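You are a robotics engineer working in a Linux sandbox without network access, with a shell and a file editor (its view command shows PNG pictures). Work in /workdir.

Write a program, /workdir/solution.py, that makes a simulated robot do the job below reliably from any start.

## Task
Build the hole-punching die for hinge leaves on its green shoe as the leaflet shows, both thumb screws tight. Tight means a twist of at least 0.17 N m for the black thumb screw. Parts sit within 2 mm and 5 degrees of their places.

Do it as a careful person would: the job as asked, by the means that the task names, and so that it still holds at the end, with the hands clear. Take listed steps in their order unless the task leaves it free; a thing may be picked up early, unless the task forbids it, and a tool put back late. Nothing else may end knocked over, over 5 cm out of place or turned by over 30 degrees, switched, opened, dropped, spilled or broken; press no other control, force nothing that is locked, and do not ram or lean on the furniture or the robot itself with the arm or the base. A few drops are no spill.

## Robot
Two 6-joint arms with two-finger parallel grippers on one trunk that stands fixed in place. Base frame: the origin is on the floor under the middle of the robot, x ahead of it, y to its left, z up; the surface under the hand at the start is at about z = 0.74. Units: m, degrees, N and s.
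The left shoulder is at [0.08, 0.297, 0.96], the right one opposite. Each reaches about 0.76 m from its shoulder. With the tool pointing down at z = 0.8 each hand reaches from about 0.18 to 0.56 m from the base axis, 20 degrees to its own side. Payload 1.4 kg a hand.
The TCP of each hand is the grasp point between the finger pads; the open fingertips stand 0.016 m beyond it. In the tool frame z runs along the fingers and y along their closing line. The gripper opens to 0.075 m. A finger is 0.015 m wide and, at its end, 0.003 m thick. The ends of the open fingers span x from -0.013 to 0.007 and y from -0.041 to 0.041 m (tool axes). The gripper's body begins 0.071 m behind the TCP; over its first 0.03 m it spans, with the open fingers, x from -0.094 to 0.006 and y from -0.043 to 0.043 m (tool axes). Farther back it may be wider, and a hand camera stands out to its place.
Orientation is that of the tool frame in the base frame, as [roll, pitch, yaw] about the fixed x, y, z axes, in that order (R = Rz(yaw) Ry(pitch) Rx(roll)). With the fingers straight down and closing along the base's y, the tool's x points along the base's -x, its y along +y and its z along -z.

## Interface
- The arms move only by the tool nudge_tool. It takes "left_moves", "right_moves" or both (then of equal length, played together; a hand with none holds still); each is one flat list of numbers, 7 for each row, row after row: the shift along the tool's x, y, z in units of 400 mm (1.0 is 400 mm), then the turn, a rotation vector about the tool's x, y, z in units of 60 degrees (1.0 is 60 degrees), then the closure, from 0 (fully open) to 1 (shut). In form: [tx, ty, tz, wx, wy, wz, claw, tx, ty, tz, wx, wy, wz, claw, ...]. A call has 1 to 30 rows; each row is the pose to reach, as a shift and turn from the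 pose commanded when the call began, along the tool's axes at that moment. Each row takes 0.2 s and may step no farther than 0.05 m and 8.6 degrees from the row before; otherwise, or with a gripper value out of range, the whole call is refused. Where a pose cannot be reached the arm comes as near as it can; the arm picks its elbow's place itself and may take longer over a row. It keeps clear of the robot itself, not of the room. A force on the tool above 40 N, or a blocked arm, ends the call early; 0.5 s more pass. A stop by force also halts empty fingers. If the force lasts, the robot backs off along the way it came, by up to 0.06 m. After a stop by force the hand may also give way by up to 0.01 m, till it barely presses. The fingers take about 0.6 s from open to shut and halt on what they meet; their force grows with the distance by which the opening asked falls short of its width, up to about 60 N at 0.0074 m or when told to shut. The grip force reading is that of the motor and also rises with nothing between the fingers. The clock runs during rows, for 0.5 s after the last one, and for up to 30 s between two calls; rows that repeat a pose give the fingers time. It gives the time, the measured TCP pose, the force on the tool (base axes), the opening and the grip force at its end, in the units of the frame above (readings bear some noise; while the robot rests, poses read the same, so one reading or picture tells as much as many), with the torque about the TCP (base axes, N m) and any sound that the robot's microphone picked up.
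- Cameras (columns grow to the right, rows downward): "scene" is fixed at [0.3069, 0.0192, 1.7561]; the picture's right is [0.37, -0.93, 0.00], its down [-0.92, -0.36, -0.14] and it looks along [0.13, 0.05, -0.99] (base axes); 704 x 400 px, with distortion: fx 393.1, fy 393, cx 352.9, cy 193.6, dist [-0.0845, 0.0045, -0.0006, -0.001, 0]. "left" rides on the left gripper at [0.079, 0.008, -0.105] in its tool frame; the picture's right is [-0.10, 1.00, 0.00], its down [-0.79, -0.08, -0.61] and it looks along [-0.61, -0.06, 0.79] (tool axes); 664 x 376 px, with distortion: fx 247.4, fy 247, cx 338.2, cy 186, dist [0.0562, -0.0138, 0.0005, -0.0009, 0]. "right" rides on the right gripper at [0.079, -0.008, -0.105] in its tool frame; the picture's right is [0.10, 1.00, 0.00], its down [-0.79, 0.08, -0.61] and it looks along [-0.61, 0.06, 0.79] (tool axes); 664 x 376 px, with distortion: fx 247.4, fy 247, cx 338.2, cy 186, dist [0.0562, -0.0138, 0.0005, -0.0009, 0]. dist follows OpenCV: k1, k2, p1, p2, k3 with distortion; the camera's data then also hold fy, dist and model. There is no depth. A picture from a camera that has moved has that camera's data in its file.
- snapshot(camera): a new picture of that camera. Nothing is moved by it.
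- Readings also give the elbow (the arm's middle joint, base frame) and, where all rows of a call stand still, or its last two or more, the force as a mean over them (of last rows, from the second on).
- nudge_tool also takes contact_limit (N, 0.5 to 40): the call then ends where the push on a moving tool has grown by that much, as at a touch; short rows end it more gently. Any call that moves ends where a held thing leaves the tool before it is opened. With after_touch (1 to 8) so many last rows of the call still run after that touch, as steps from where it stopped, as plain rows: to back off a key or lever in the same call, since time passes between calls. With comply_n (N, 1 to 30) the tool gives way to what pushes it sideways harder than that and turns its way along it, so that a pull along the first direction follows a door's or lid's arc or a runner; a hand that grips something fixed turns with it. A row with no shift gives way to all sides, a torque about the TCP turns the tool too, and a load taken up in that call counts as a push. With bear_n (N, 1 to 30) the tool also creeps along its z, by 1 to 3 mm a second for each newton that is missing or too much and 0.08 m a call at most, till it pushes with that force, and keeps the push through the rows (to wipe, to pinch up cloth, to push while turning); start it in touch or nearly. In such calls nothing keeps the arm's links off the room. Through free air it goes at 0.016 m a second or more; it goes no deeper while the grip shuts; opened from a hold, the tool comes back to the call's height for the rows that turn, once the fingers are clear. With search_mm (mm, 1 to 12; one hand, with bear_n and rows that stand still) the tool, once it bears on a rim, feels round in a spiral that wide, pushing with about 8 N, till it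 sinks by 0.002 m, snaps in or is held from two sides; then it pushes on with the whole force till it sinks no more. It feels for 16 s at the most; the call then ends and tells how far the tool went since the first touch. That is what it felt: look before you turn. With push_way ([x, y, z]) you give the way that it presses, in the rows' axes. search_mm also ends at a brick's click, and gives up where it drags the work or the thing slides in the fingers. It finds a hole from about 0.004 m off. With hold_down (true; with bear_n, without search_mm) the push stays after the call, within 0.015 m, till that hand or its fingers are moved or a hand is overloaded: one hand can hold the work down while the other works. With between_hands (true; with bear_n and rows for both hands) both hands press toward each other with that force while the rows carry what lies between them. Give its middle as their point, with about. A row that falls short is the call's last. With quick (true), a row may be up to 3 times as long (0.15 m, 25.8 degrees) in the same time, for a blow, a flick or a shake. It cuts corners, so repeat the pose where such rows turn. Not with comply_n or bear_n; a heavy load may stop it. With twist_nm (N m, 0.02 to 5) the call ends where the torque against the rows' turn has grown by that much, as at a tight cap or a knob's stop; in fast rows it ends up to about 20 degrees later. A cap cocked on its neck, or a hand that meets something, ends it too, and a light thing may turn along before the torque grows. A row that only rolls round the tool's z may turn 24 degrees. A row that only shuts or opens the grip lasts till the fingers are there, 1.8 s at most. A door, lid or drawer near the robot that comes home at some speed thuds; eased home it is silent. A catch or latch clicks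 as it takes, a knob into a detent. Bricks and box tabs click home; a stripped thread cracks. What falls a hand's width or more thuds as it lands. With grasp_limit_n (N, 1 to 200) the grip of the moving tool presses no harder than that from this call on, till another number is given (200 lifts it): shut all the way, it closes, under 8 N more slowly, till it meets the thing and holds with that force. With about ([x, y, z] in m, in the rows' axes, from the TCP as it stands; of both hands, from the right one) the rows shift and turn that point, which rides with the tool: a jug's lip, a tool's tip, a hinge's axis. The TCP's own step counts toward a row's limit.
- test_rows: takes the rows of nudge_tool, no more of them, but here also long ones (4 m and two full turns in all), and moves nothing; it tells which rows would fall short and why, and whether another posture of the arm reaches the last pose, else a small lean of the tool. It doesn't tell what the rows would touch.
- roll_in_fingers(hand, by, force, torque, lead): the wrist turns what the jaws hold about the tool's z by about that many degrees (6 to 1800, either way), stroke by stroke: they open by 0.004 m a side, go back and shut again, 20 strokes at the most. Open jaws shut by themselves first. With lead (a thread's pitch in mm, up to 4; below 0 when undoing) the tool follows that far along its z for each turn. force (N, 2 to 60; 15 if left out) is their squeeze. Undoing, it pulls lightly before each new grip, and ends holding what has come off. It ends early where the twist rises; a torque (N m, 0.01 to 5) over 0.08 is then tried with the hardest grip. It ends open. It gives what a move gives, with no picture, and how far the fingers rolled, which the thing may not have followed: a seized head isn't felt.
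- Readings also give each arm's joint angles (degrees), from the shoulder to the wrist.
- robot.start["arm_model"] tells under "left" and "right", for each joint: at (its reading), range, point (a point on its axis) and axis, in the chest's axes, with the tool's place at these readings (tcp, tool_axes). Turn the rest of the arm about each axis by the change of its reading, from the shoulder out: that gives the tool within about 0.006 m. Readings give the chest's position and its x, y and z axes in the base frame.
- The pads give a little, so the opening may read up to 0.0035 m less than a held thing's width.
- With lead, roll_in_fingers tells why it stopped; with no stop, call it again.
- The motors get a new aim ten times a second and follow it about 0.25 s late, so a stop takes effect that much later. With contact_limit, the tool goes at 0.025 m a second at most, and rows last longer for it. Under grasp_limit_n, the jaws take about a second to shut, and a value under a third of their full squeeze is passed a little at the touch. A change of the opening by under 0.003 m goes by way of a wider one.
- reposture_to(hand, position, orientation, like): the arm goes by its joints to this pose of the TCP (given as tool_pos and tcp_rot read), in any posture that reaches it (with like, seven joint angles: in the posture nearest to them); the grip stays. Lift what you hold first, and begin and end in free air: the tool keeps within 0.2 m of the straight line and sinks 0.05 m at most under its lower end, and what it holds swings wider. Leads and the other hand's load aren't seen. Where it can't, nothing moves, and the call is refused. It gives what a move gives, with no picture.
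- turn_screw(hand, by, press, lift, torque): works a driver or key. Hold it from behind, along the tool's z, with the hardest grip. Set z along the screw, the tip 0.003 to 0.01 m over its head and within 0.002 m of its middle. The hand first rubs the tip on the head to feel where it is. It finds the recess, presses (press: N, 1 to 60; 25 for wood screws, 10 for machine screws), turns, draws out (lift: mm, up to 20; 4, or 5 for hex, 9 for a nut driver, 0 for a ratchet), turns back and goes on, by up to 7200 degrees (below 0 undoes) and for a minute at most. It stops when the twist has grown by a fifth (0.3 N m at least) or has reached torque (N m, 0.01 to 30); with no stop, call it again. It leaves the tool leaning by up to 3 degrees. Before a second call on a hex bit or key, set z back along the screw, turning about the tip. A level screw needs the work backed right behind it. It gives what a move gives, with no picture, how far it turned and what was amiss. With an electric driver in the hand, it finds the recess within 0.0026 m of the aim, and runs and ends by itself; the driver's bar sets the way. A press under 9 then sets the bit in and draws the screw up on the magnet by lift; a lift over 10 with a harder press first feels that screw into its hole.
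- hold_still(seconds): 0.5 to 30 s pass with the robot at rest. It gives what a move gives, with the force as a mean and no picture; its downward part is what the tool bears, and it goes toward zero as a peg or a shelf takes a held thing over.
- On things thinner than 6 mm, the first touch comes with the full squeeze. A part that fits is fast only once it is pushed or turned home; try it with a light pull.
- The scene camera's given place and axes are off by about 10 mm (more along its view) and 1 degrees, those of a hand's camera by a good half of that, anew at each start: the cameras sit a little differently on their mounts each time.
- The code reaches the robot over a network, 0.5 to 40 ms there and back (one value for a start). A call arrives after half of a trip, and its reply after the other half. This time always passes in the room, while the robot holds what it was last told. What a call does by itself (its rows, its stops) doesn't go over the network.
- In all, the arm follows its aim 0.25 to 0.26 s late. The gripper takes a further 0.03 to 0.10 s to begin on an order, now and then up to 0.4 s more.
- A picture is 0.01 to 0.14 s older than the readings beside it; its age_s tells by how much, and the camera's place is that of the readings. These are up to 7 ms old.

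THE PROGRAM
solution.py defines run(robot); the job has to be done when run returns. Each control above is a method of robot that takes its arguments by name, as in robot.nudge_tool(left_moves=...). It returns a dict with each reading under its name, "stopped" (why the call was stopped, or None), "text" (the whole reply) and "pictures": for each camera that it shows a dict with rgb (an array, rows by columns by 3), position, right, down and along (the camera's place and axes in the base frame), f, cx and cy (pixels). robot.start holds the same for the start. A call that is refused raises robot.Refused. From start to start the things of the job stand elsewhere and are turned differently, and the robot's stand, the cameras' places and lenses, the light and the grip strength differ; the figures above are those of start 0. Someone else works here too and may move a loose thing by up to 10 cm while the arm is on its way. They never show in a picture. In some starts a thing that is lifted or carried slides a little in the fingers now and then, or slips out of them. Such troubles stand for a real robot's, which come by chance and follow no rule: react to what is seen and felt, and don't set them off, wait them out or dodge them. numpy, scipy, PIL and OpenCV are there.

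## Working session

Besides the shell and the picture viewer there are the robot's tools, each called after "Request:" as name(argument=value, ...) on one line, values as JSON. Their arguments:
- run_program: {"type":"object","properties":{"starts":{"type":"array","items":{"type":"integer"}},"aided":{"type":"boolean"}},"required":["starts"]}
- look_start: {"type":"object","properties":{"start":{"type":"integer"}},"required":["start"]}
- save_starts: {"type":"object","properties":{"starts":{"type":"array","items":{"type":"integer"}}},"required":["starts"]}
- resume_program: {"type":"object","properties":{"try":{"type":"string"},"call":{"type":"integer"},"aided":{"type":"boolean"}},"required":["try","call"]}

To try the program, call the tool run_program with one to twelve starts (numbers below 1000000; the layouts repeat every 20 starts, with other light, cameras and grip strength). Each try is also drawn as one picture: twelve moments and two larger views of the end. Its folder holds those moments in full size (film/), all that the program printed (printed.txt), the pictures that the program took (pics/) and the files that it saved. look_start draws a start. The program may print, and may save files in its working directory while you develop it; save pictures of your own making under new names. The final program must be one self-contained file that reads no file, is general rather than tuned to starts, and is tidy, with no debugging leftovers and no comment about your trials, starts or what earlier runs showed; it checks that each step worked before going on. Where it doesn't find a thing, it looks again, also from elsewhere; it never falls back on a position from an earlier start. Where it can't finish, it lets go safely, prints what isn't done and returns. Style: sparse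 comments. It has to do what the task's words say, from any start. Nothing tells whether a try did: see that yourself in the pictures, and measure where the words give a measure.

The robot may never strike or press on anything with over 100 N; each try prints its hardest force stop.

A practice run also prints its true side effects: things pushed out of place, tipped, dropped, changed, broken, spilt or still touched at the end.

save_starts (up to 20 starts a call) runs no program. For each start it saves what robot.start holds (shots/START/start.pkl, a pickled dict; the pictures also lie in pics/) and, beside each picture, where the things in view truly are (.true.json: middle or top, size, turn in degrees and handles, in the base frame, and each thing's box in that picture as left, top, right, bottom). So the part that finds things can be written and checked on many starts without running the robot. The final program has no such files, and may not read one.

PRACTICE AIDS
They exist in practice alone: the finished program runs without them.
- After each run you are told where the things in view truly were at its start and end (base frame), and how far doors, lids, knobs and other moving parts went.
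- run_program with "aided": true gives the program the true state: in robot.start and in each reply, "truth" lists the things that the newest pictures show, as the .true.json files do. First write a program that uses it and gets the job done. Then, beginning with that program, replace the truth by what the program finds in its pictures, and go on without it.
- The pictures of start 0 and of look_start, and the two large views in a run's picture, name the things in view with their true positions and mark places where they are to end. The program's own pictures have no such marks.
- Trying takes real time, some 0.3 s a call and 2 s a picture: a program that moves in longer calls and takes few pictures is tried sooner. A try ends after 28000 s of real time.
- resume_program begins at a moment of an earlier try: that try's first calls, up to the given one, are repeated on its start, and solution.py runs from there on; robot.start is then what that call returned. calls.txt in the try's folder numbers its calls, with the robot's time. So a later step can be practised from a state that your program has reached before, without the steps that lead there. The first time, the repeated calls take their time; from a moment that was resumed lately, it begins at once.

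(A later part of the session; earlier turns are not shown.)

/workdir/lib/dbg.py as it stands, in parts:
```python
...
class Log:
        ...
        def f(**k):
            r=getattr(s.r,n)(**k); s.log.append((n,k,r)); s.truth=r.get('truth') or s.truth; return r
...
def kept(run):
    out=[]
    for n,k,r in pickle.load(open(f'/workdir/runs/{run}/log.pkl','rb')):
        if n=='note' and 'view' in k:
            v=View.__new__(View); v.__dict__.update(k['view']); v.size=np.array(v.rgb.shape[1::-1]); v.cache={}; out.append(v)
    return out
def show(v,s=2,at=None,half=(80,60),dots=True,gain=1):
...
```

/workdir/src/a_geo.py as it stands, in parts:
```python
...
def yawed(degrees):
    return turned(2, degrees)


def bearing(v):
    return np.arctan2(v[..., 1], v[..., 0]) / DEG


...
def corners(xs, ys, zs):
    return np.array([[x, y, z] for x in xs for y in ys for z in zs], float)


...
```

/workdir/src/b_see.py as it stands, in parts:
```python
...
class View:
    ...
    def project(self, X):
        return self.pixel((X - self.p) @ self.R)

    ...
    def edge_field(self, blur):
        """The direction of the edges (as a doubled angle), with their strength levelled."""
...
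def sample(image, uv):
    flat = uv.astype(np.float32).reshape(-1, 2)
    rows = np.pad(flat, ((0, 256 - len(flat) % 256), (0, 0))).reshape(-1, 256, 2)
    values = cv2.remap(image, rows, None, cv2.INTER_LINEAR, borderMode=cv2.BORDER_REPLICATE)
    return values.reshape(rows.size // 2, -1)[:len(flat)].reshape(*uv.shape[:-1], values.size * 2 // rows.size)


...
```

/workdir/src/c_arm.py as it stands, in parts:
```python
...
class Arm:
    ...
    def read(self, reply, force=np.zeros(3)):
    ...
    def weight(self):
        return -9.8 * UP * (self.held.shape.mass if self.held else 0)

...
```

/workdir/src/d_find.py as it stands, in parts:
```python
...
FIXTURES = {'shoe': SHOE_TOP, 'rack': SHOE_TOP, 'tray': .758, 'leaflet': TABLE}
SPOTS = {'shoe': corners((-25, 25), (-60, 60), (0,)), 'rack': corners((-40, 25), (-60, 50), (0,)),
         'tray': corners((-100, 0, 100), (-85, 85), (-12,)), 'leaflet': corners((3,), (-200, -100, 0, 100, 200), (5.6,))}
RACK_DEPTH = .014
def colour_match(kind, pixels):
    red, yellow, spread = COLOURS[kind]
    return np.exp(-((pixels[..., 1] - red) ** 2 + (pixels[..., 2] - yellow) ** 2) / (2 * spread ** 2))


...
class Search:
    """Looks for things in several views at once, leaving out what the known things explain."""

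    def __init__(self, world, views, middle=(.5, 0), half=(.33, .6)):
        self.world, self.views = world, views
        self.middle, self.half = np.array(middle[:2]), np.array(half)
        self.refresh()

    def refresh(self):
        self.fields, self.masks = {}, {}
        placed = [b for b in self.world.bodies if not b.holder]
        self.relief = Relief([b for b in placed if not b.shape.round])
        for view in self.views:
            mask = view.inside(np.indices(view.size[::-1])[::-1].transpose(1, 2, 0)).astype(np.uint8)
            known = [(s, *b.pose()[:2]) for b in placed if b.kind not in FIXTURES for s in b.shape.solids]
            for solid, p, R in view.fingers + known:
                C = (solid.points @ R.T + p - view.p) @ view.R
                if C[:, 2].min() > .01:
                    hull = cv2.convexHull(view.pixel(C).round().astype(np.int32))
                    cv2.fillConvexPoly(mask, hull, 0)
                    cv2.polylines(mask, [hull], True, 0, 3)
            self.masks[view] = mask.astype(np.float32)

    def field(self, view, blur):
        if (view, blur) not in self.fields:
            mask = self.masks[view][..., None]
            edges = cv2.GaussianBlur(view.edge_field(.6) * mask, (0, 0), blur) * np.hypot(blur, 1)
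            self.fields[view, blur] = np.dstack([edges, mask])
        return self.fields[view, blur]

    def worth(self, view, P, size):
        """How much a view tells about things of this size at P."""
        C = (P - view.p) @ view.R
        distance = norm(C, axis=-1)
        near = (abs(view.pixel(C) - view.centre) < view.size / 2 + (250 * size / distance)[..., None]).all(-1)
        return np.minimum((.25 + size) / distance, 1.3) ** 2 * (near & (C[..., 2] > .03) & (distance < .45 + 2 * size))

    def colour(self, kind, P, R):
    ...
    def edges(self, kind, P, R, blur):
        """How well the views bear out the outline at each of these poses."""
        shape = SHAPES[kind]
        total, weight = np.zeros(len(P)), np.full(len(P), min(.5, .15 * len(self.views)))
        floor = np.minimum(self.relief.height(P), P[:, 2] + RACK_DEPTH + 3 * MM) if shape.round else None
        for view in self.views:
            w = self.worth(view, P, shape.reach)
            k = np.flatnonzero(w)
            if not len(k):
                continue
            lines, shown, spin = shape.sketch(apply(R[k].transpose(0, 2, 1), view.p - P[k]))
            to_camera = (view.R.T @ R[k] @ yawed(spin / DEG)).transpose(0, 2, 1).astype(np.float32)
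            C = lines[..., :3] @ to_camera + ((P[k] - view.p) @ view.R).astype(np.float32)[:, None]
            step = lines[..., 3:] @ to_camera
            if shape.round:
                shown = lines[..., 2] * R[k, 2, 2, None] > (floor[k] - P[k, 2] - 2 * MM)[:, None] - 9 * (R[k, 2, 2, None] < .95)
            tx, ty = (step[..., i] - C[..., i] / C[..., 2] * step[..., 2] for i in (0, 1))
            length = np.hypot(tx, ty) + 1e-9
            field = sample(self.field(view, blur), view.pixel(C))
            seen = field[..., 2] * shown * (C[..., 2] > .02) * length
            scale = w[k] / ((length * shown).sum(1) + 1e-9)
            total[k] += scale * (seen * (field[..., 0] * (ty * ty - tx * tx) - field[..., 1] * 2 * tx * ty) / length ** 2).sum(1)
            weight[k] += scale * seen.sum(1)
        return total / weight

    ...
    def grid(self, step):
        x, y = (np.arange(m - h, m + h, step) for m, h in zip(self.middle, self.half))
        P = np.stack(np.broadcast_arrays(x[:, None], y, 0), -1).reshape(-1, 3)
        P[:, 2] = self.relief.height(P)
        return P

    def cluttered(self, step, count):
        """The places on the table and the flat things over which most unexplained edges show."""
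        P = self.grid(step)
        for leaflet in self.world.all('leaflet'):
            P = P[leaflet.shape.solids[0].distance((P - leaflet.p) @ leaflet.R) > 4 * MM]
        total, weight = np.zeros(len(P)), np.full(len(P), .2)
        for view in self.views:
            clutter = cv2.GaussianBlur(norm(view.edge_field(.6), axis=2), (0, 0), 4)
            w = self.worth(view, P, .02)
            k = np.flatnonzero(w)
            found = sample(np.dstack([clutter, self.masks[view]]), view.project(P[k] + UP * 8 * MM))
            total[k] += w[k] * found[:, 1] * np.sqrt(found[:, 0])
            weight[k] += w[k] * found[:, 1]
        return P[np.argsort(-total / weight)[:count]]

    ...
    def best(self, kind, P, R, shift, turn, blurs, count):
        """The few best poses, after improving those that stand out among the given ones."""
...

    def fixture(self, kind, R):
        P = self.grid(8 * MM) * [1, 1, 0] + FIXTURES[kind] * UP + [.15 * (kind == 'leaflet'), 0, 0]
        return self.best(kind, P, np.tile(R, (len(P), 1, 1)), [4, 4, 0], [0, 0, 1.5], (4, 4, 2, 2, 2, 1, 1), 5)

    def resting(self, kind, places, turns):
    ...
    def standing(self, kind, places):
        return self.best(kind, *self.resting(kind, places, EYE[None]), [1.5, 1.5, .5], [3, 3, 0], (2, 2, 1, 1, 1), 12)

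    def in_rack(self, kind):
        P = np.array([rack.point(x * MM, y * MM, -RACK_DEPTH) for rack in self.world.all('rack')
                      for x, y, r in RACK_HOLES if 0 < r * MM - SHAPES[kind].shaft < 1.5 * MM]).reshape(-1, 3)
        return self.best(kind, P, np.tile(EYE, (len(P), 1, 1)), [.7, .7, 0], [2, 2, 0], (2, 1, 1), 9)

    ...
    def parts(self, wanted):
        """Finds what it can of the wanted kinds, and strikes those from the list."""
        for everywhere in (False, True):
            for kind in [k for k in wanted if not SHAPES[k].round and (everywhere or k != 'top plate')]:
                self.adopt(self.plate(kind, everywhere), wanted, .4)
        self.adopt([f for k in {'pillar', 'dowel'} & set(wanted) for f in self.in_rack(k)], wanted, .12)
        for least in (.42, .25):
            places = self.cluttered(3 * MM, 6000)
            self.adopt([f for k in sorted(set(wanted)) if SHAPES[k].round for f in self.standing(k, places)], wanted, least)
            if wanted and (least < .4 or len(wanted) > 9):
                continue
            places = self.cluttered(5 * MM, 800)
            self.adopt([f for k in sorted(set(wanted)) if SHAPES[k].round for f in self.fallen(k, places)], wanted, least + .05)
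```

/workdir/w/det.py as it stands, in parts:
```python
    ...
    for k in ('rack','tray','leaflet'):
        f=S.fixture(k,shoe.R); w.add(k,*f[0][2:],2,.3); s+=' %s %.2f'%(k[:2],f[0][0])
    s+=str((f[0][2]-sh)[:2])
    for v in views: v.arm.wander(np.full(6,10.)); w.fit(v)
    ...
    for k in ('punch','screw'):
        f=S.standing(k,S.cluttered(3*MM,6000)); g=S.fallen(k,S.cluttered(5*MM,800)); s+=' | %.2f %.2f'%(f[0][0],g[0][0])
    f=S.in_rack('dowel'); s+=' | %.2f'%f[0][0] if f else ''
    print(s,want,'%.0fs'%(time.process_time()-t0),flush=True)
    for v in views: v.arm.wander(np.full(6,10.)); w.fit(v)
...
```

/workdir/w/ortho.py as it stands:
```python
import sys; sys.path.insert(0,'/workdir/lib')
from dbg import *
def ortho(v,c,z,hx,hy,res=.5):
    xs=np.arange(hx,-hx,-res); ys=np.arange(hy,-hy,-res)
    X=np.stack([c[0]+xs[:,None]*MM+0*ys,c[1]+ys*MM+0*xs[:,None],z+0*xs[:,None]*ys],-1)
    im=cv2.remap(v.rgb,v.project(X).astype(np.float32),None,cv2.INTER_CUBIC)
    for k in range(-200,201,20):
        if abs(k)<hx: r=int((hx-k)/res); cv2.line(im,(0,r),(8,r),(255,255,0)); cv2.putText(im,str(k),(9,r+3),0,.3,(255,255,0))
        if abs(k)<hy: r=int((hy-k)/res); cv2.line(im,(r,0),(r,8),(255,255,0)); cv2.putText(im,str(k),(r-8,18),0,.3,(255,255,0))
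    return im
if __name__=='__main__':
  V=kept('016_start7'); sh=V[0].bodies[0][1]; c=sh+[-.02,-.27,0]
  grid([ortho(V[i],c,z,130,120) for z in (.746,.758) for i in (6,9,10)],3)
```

View /workdir/w/a.png

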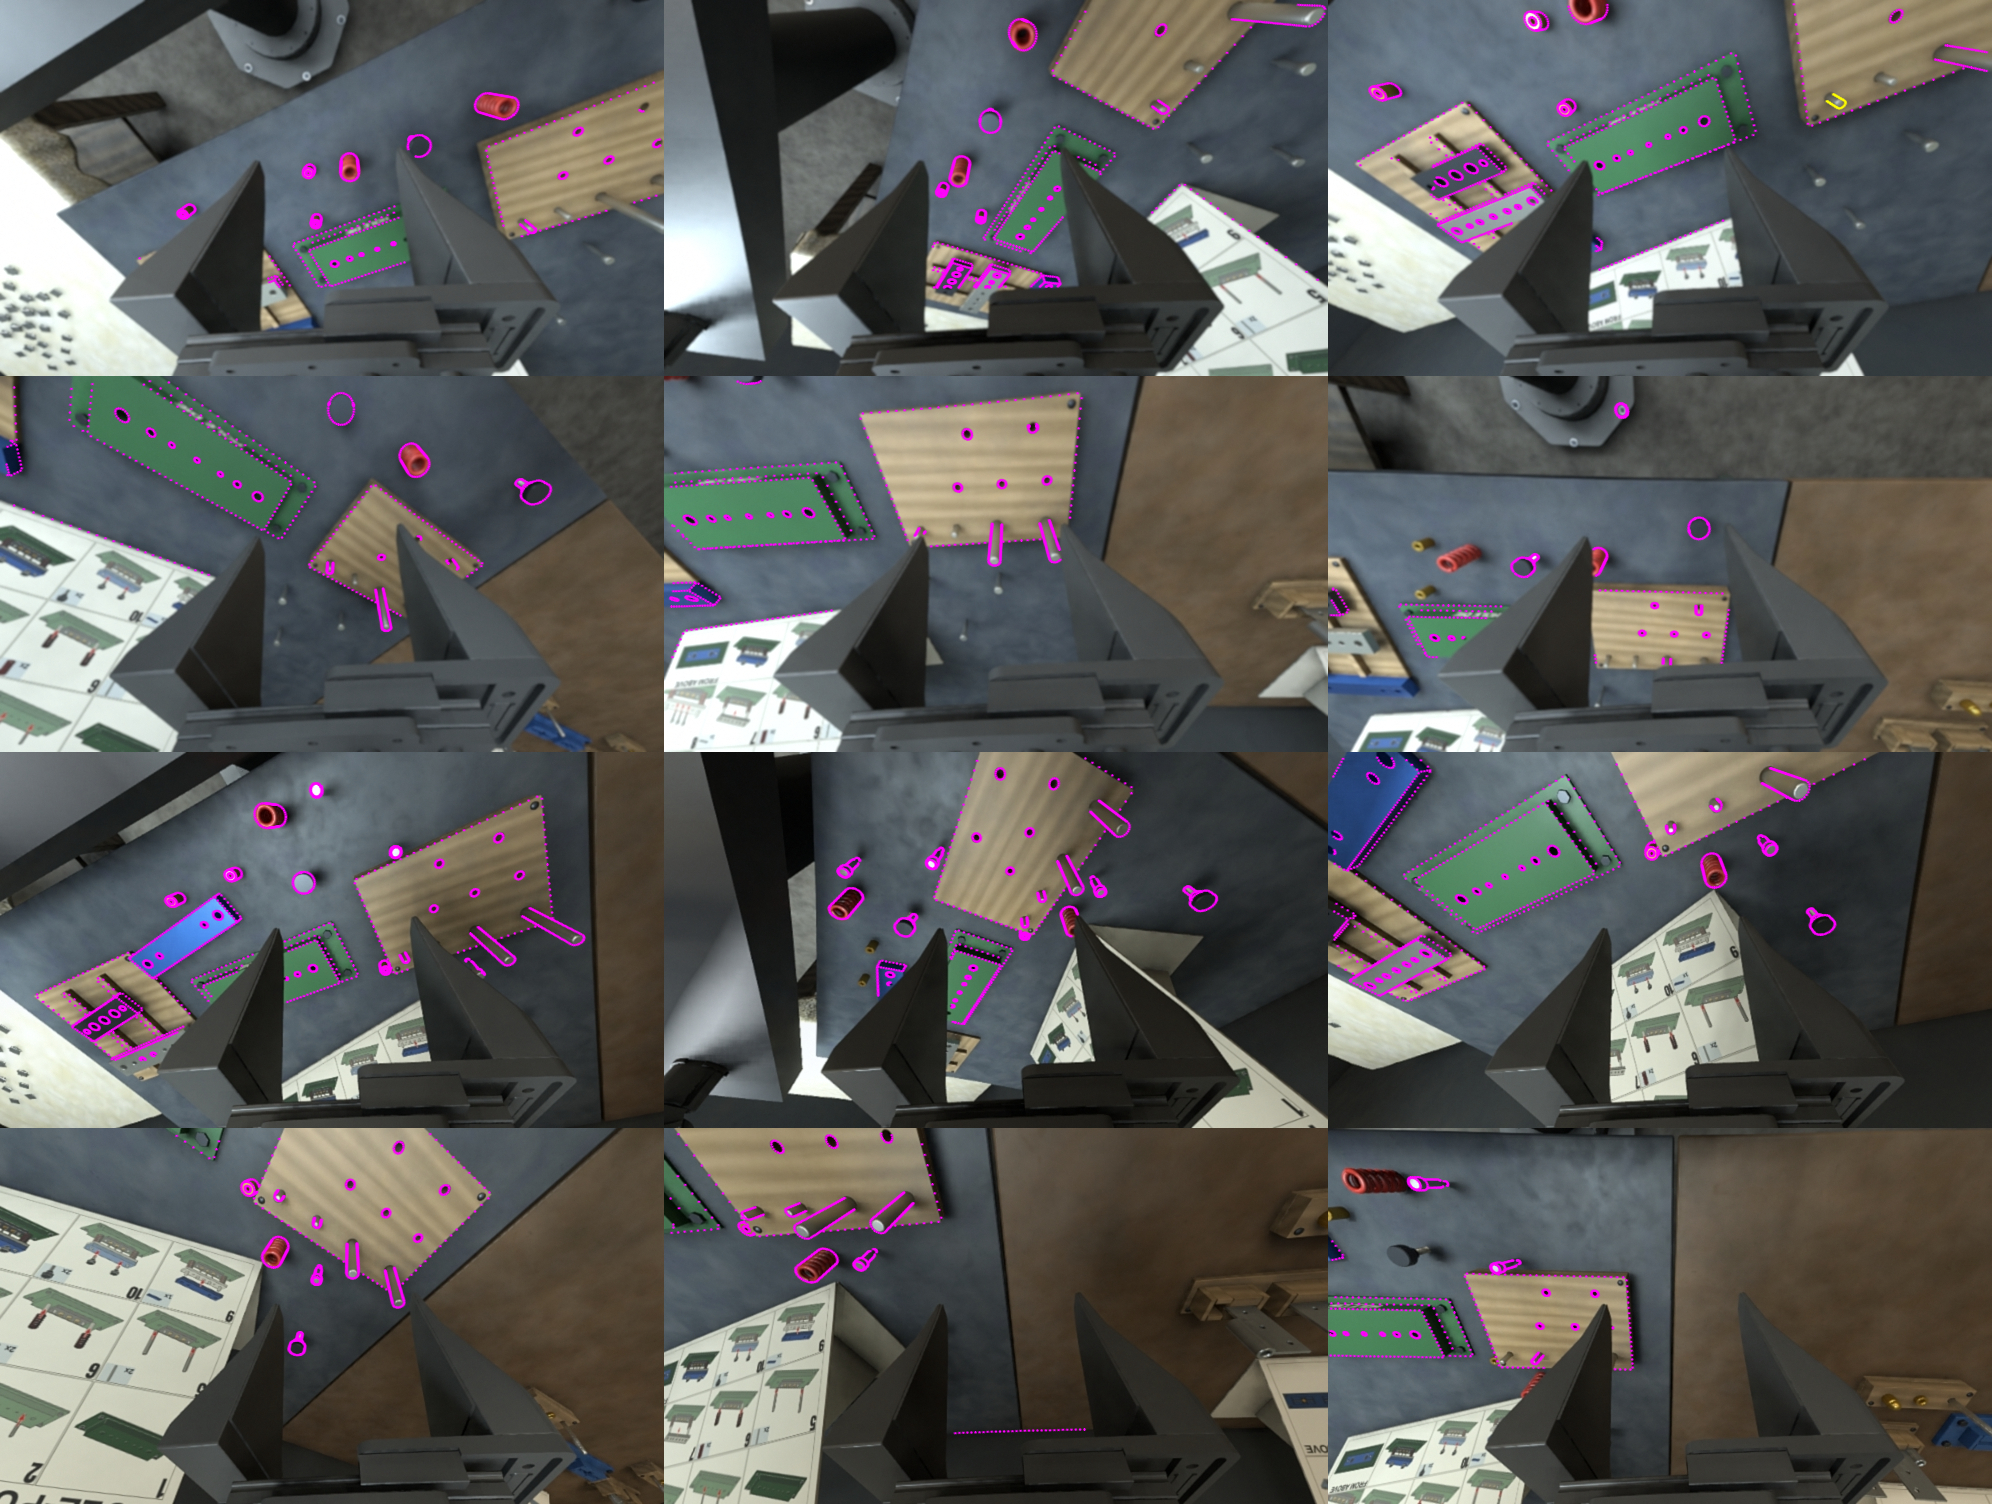

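```bash
cd /workdir; cat > w/t.py <<'E'
import sys; sys.path.insert(0,'/workdir/lib'); sys.path.insert(0,'/workdir/w')
from ortho import *
ims=[]
for r in ('017_start25','017_start31','016_start1'):
    V=kept(r); sh=V[0].bodies[0][1]
    ims+=[ortho(V[i],sh+[.15,0,0],.74,200,500,1.6) for i in (2,8)]
grid(ims,2)
E
python w/t.py
```

```text
(no output)
```

View /workdir/w/a.png

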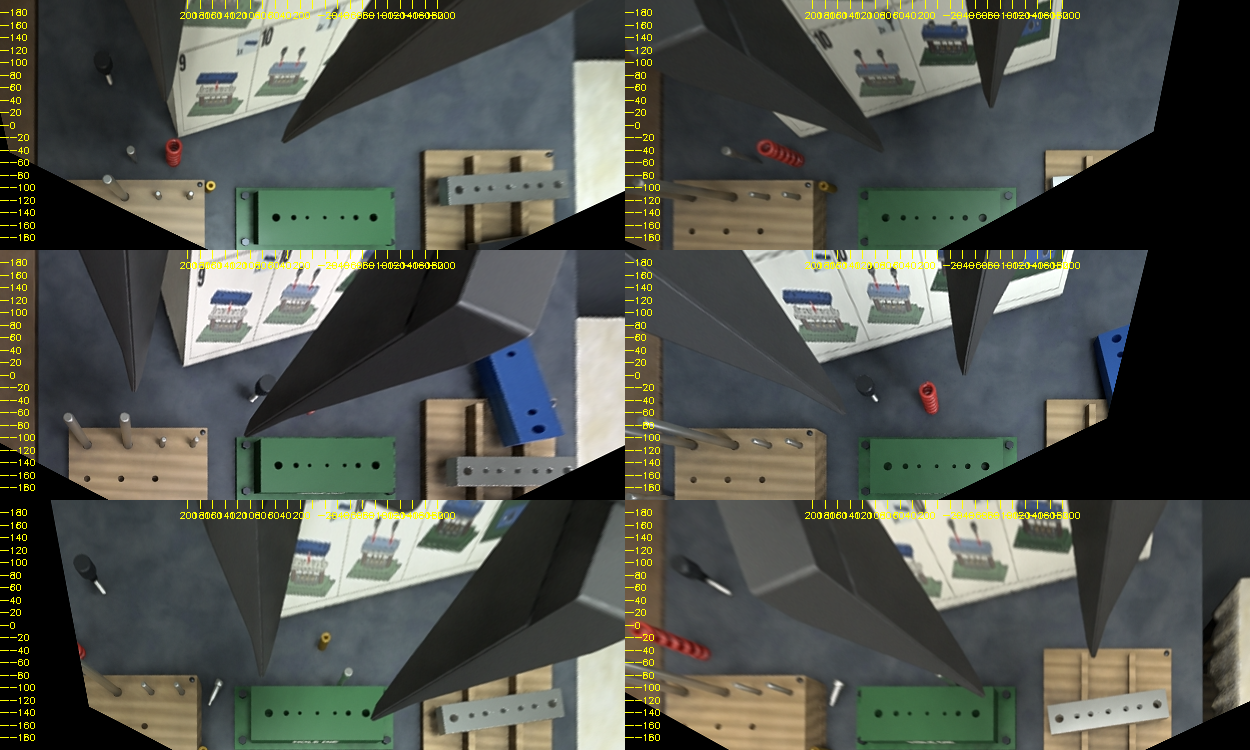

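```bash
cd /workdir; python - <<'E'
s=open('src/d_find.py').read()
s=s.replace("'leaflet': corners((3,), (-200, -100, 0, 100, 200), (5.6,))}","'leaflet': corners((5,), (-30, 0, 30), (9.4,))}")
s=s.replace("""    return np.exp(-((pixels""","""    bright = pixels[..., 0] > 490 if kind == 'leaflet' else 1
    return bright * np.exp(-((pixels""")
s=s.replace('''            self.masks[view] = mask.astype(np.float32)
''','''            for body in placed:
                if body.kind in FIXTURES:
                    lines = body.shape.lines
                    ends = (lines[:, None, :3] + lines[:, None, 3:] * [[-.5], [.5]]) @ body.R.T + body.p
                    ends = ends[((ends - view.p) @ view.R[:, 2] > .03).all(1)]
                    cv2.polylines(mask, list(view.project(ends).round().astype(np.int32)), False, 0, 2)
            self.masks[view] = mask.astype(np.float32)
''')
s=s.replace('''    def fixture(self, kind, R):
        P = self.grid(8 * MM) * [1, 1, 0] + FIXTURES[kind] * UP + [.15 * (kind == 'leaflet'), 0, 0]
        return self.best(kind, P, np.tile(R, (len(P), 1, 1)), [4, 4, 0], [0, 0, 1.5], (4, 4, 2, 2, 2, 1, 1), 5)
''','''    def fixture(self, kind, yaws):
        P = self.grid(10 * MM) * [1, 1, 0] + FIXTURES[kind] * UP
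        P = P[self.colour(kind, P, np.tile(yawed(np.mean(yaws)), (len(P), 1, 1))) > .3]
        P, R = P.repeat(len(yaws), 0), np.tile(yawed(yaws), (len(P), 1, 1))
        return self.best(kind, P, R, [5, 8, 0], [0, 0, 2], (4, 4, 4, 2, 2, 2, 1, 1), 8)
''')
s=s.replace('''            clutter = cv2.GaussianBlur(norm(view.edge_field(.6), axis=2), (0, 0), 4)
            w = self.worth(view, P, .02)
            k = np.flatnonzero(w)
            found = sample(np.dstack([clutter, self.masks[view]]), view.project(P[k] + UP * 8 * MM))
            total[k] += w[k] * found[:, 1] * np.sqrt(found[:, 0])
            weight[k] += w[k] * found[:, 1]
''','''            mask = self.masks[view]
            clutter = cv2.GaussianBlur(norm(view.edge_field(.6), axis=2) * mask, (0, 0), 4)
            w = self.worth(view, P, .02)
            k = np.flatnonzero(w)
            found = sample(np.dstack([np.sqrt(clutter), mask]), view.project(P[k, None] + np.outer(heights, UP)))
            total[k] += w[k] * found.prod(2).mean(1)
            weight[k] += w[k] * found[..., 1].mean(1)
''')
s=s.replace("def cluttered(self, step, count):","def cluttered(self, step, count, heights):")
s=s.replace("self.cluttered(3 * MM, 6000)","self.cluttered(3 * MM, 9000, (.008, .018, .036))").replace("self.cluttered(5 * MM, 800)","self.cluttered(5 * MM, 800, (.006,))")
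s=s.replace("if 0 < r * MM - SHAPES[kind].shaft < 1.5 * MM]","if abs(r * MM - MM - SHAPES[kind].shaft) < .1 * MM]")
s=s.replace("middle=(.5, 0), half=(.33, .6)","middle=(.5, 0), half=(.32, .6)")
s=s.replace("np.full(len(P), min(.5, .15 * len(self.views)))","np.full(len(P), min(.7, .15 * len(self.views)))")
open('src/d_find.py','w').write(s)
s=open('w/det.py').read()
s=s.replace("f=S.fixture(k,shoe.R);","f=S.fixture(k,np.arange(-28,29,4) if k=='leaflet' else [0]);").replace("S.cluttered(3*MM,6000)","S.cluttered(3*MM,9000,(.008,.018,.036))").replace("S.cluttered(5*MM,800)","S.cluttered(5*MM,800,(.006,))")
s=s.replace("s+=str((f[0][2]-sh)[:2])","s+=' %.0f'%bearing(f[0][3][:,0])")
s=s.replace("    f=S.in_rack('dowel'); s+=' | %.2f'%f[0][0] if f else ''\n","")
open('w/det.py','w').write(s)
E
python w/det.py
```

```text
start1 ra 0.67 tr 0.50 le 0.79 14 D60 P51 T78 pi39 do29 do26 pi19 sp77 bu59 bu48 sc45 pu53L bu40 pu30 pu25 | 0.22 0.28 | 0.15 0.31 ['spring', 'screw'] 27s
start12 ra 0.66 tr 0.40 le 0.87 -0 D52 P62 T52 pi44 pi42 do28 do23 sp72 sp71 bu64 bu52 bu45 pu42 pu41 pu40 sc39(187) sc36 | 0.23 0.34 | 0.15 0.31 [] 24s
start17 ra 0.64 tr 0.54 le 0.81 6 D61 P52 T48 pi41 do30 do27 pi25 sp74 sp73 bu60 bu56 bu53 sc33 sc32(237) pu29 pu29 pu25(445) | 0.19 0.30 | 0.14 0.22 [] 24s
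start7 ra 0.62 tr 0.53 le 0.84 -7 D61 P57 T59(5) pi42 pi34 do28 do25 sp74 sp73 bu58 bu57 bu51 pu42 pu40 sc36 pu34 sc32 | 0.24 0.31 | 0.14 0.38 [] 25s
start20 ra 0.68 tr 0.34 le 0.78 -3 D66 P53 T62(5) pi43 pi39 do26 do26 sp70 bu62 sp60 bu46 pu45 sc41 pu36 sc35 bu32 pu25(60) | 0.24 0.32 | 0.18 0.31 [] 27s
start22 ra 0.66 tr 0.45 le 0.87 4 D62 P52 T65 pi44 pi43 do26 do25 sp75 sp71 bu62 bu57 bu54 pu45 pu41 sc40 pu39 sc35 | 0.23 0.31 | 0.17 0.26 [] 25s
start23 ra 0.59 tr 0.43 le 0.81 -7 D56 P53 T45(5) pi47 pi34 do25 do22 sp73 sp72 bu51 bu50 sc46 bu46 pu38 pu38 pu30 | 0.27 0.37 | 0.21 0.25 ['screw'] 26s
start25 ra 0.59 tr 0.47 le 0.87 17 D55 P55 T78 pi46 pi43 do36 do29 sp75 sp71 bu61 bu51 pu46 pu45(4) bu45 pu40 sc38 sc27 | 0.24 0.37 | 0.16 0.36 [] 20s
start29 ra 0.68 tr 0.44 le 0.76 8 D62 P56 T81 pi45 pi35 do28 do28 sp63 bu59 sp59 bu58 bu58 pu41 sc39 sc38 pu34 | 0.19 0.30 | 0.14 0.18 ['punch'] 21s
start31 ra 0.64 tr 0.41 le 0.83 16 D56 P57 T60 pi48 pi44 do27 do24 sp75 sp69 bu61 bu55 bu53 pu46 pu43 sc39 sc37 pu36 | 0.21 0.33 | 0.20 0.32 [] 24s
start33 ra 0.64 tr 0.50 le 0.88 5 D63 P62 T77 pi38 pi37 do32 do28 sp74 sp73 bu62 bu61 pu49 pu45(4) sc43 pu42 bu40 sc31 | 0.20 0.32 | 0.12 0.29 [] 28s
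start36 ra 0.61 tr 0.38 le 0.82 -8 D56 P56 T69 pi48 pi45 do29 do25 sp65 sp63 bu56 bu52 bu48 pu42 sc39 pu38 pu38 sc37 | 0.19 0.33 | 0.16 0.25 [] 23s
start38 ra 0.69 tr 0.52 le 0.87 2 D59 P63 T67 pi43 pi40 do35 do30 sp77 sp66 bu58 bu54 pu53 bu53 sc42 pu48L pu40 sc37 | 0.23 0.30 | 0.13 0.32 [] 23s
start39 ra 0.63 tr 0.36 le 0.81 8 D62 P58 T63 pi44 pi40 do32 do30 sp71 sp65 bu56 bu55 pu43 sc40 sc40 pu40 pu34 | 0.20 0.27 | 0.16 0.31 ['bush'] 20s
```

```bash
cd /workdir; python w/det.py 016_start1; cp w/a.png w/b.png; python w/det.py 017_start39; python - <<'E'
import cv2,numpy as np
a=cv2.imread('/workdir/w/a.png'); b=cv2.imread('/workdir/w/b.png')
cv2.imwrite('/workdir/w/a.png',np.vstack([b[:752],a[:376],a[752:1128]]))
E
```

```text
start1 ra 0.67 tr 0.50 le 0.79 14 D60 P51 T78 pi39 do29 do26 pi20 sp77 bu59 bu48 sc45 pu53L bu40 pu30 pu25 | 0.22 0.28 | 0.15 0.31 ['spring', 'screw'] 26s
start39 ra 0.63 tr 0.36 le 0.81 8 D62 P58 T63 pi44 pi40 do32 do30 sp71 sp65 bu56 bu55 pu43 sc40 sc40 pu40 pu34 | 0.20 0.27 | 0.16 0.31 ['bush'] 24s
```

View /workdir/w/a.png

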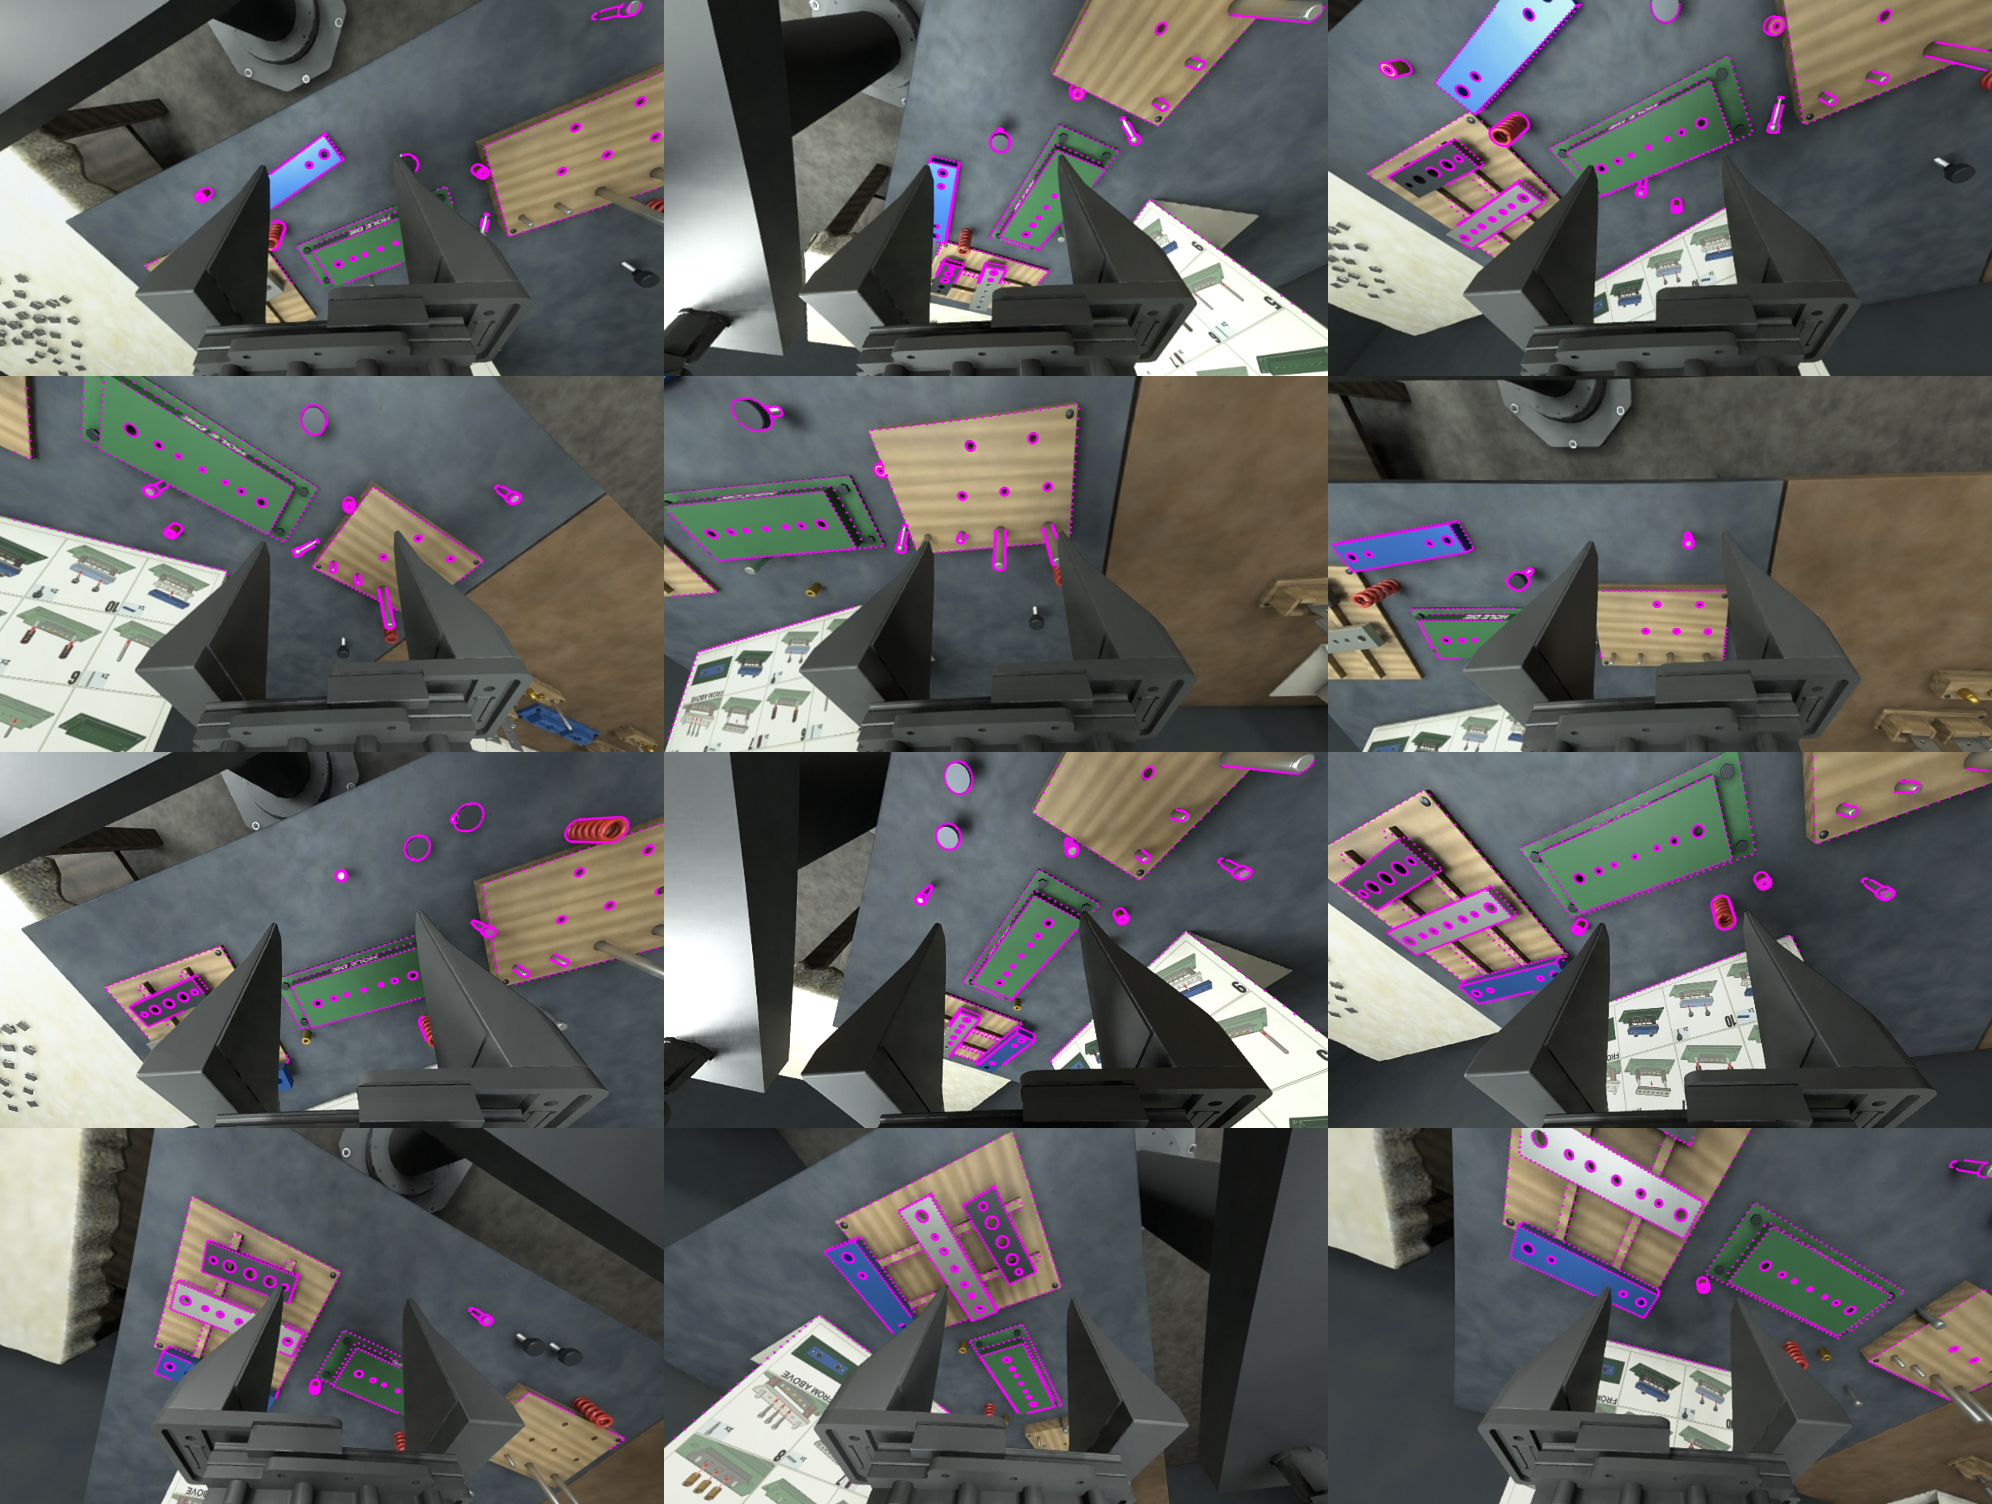

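```bash
cd /workdir; cat > w/t.py <<'E'
import sys; sys.path.insert(0,'/workdir/lib'); sys.path.insert(0,'/workdir/w')
sys.argv=['x','016_start1']
exec(open('/workdir/w/det.py').read())
S=Search(w,views,(.68,.38),(.1,.1))
for k in ('screw','spring'):
    f=S.standing(k,S.grid(3*MM)); print(k,[(round(x[0],2),x[2].round(3)) for x in f[:2]])
    p=f[0][2]; print([round(float(S.worth(v,p[None],.02)[0]),2) for v in views],S.colour(k,p[None],EYE[None]))
    S2=Search(w,views); P=S2.cluttered(3*MM,60000,(.008,.018,.036)); print('rank',norm(P[:,:2]-p[:2],axis=1).argmin())
ims=[]
for run,at in (('017_start39',[.575,-.184,.75]),('017_start23',[.627,-.472,.75])):
    for v in kept(run)[6:]:
        ims.append(show(v,3,at,(60,45),dots=False,gain=1.4))
grid(ims,6)
E
python w/t.py
```

```text
start1 ra 0.67 tr 0.50 le 0.79 14 D60 P51 T78 pi39 do29 do26 pi20 sp77 bu59 bu48 sc45 pu53L bu40 pu30 pu25 | 0.22 0.28 | 0.15 0.31 ['spring', 'screw'] 20s
screw [(np.float64(0.18), array([0.707, 0.41 , 0.74 ])), (np.float64(0.07), array([0.592, 0.428, 0.741]))]
[0.0, 0.0, 0.0, 0.0, 0.37, 0.0, 0.0, 0.0, 0.0, 0.0, 0.0, 0.0] [0.684]
rank 10673
spring [(np.float64(0.15), array([0.602, 0.438, 0.741])), (np.float64(0.09), array([0.61 , 0.448, 0.739]))]
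[0.0, 0.0, 0.34, 0.0, 0.51, 0.0, 0.0, 0.0, 0.0, 0.0, 0.0, 0.0] [0.797]
rank 38881
```

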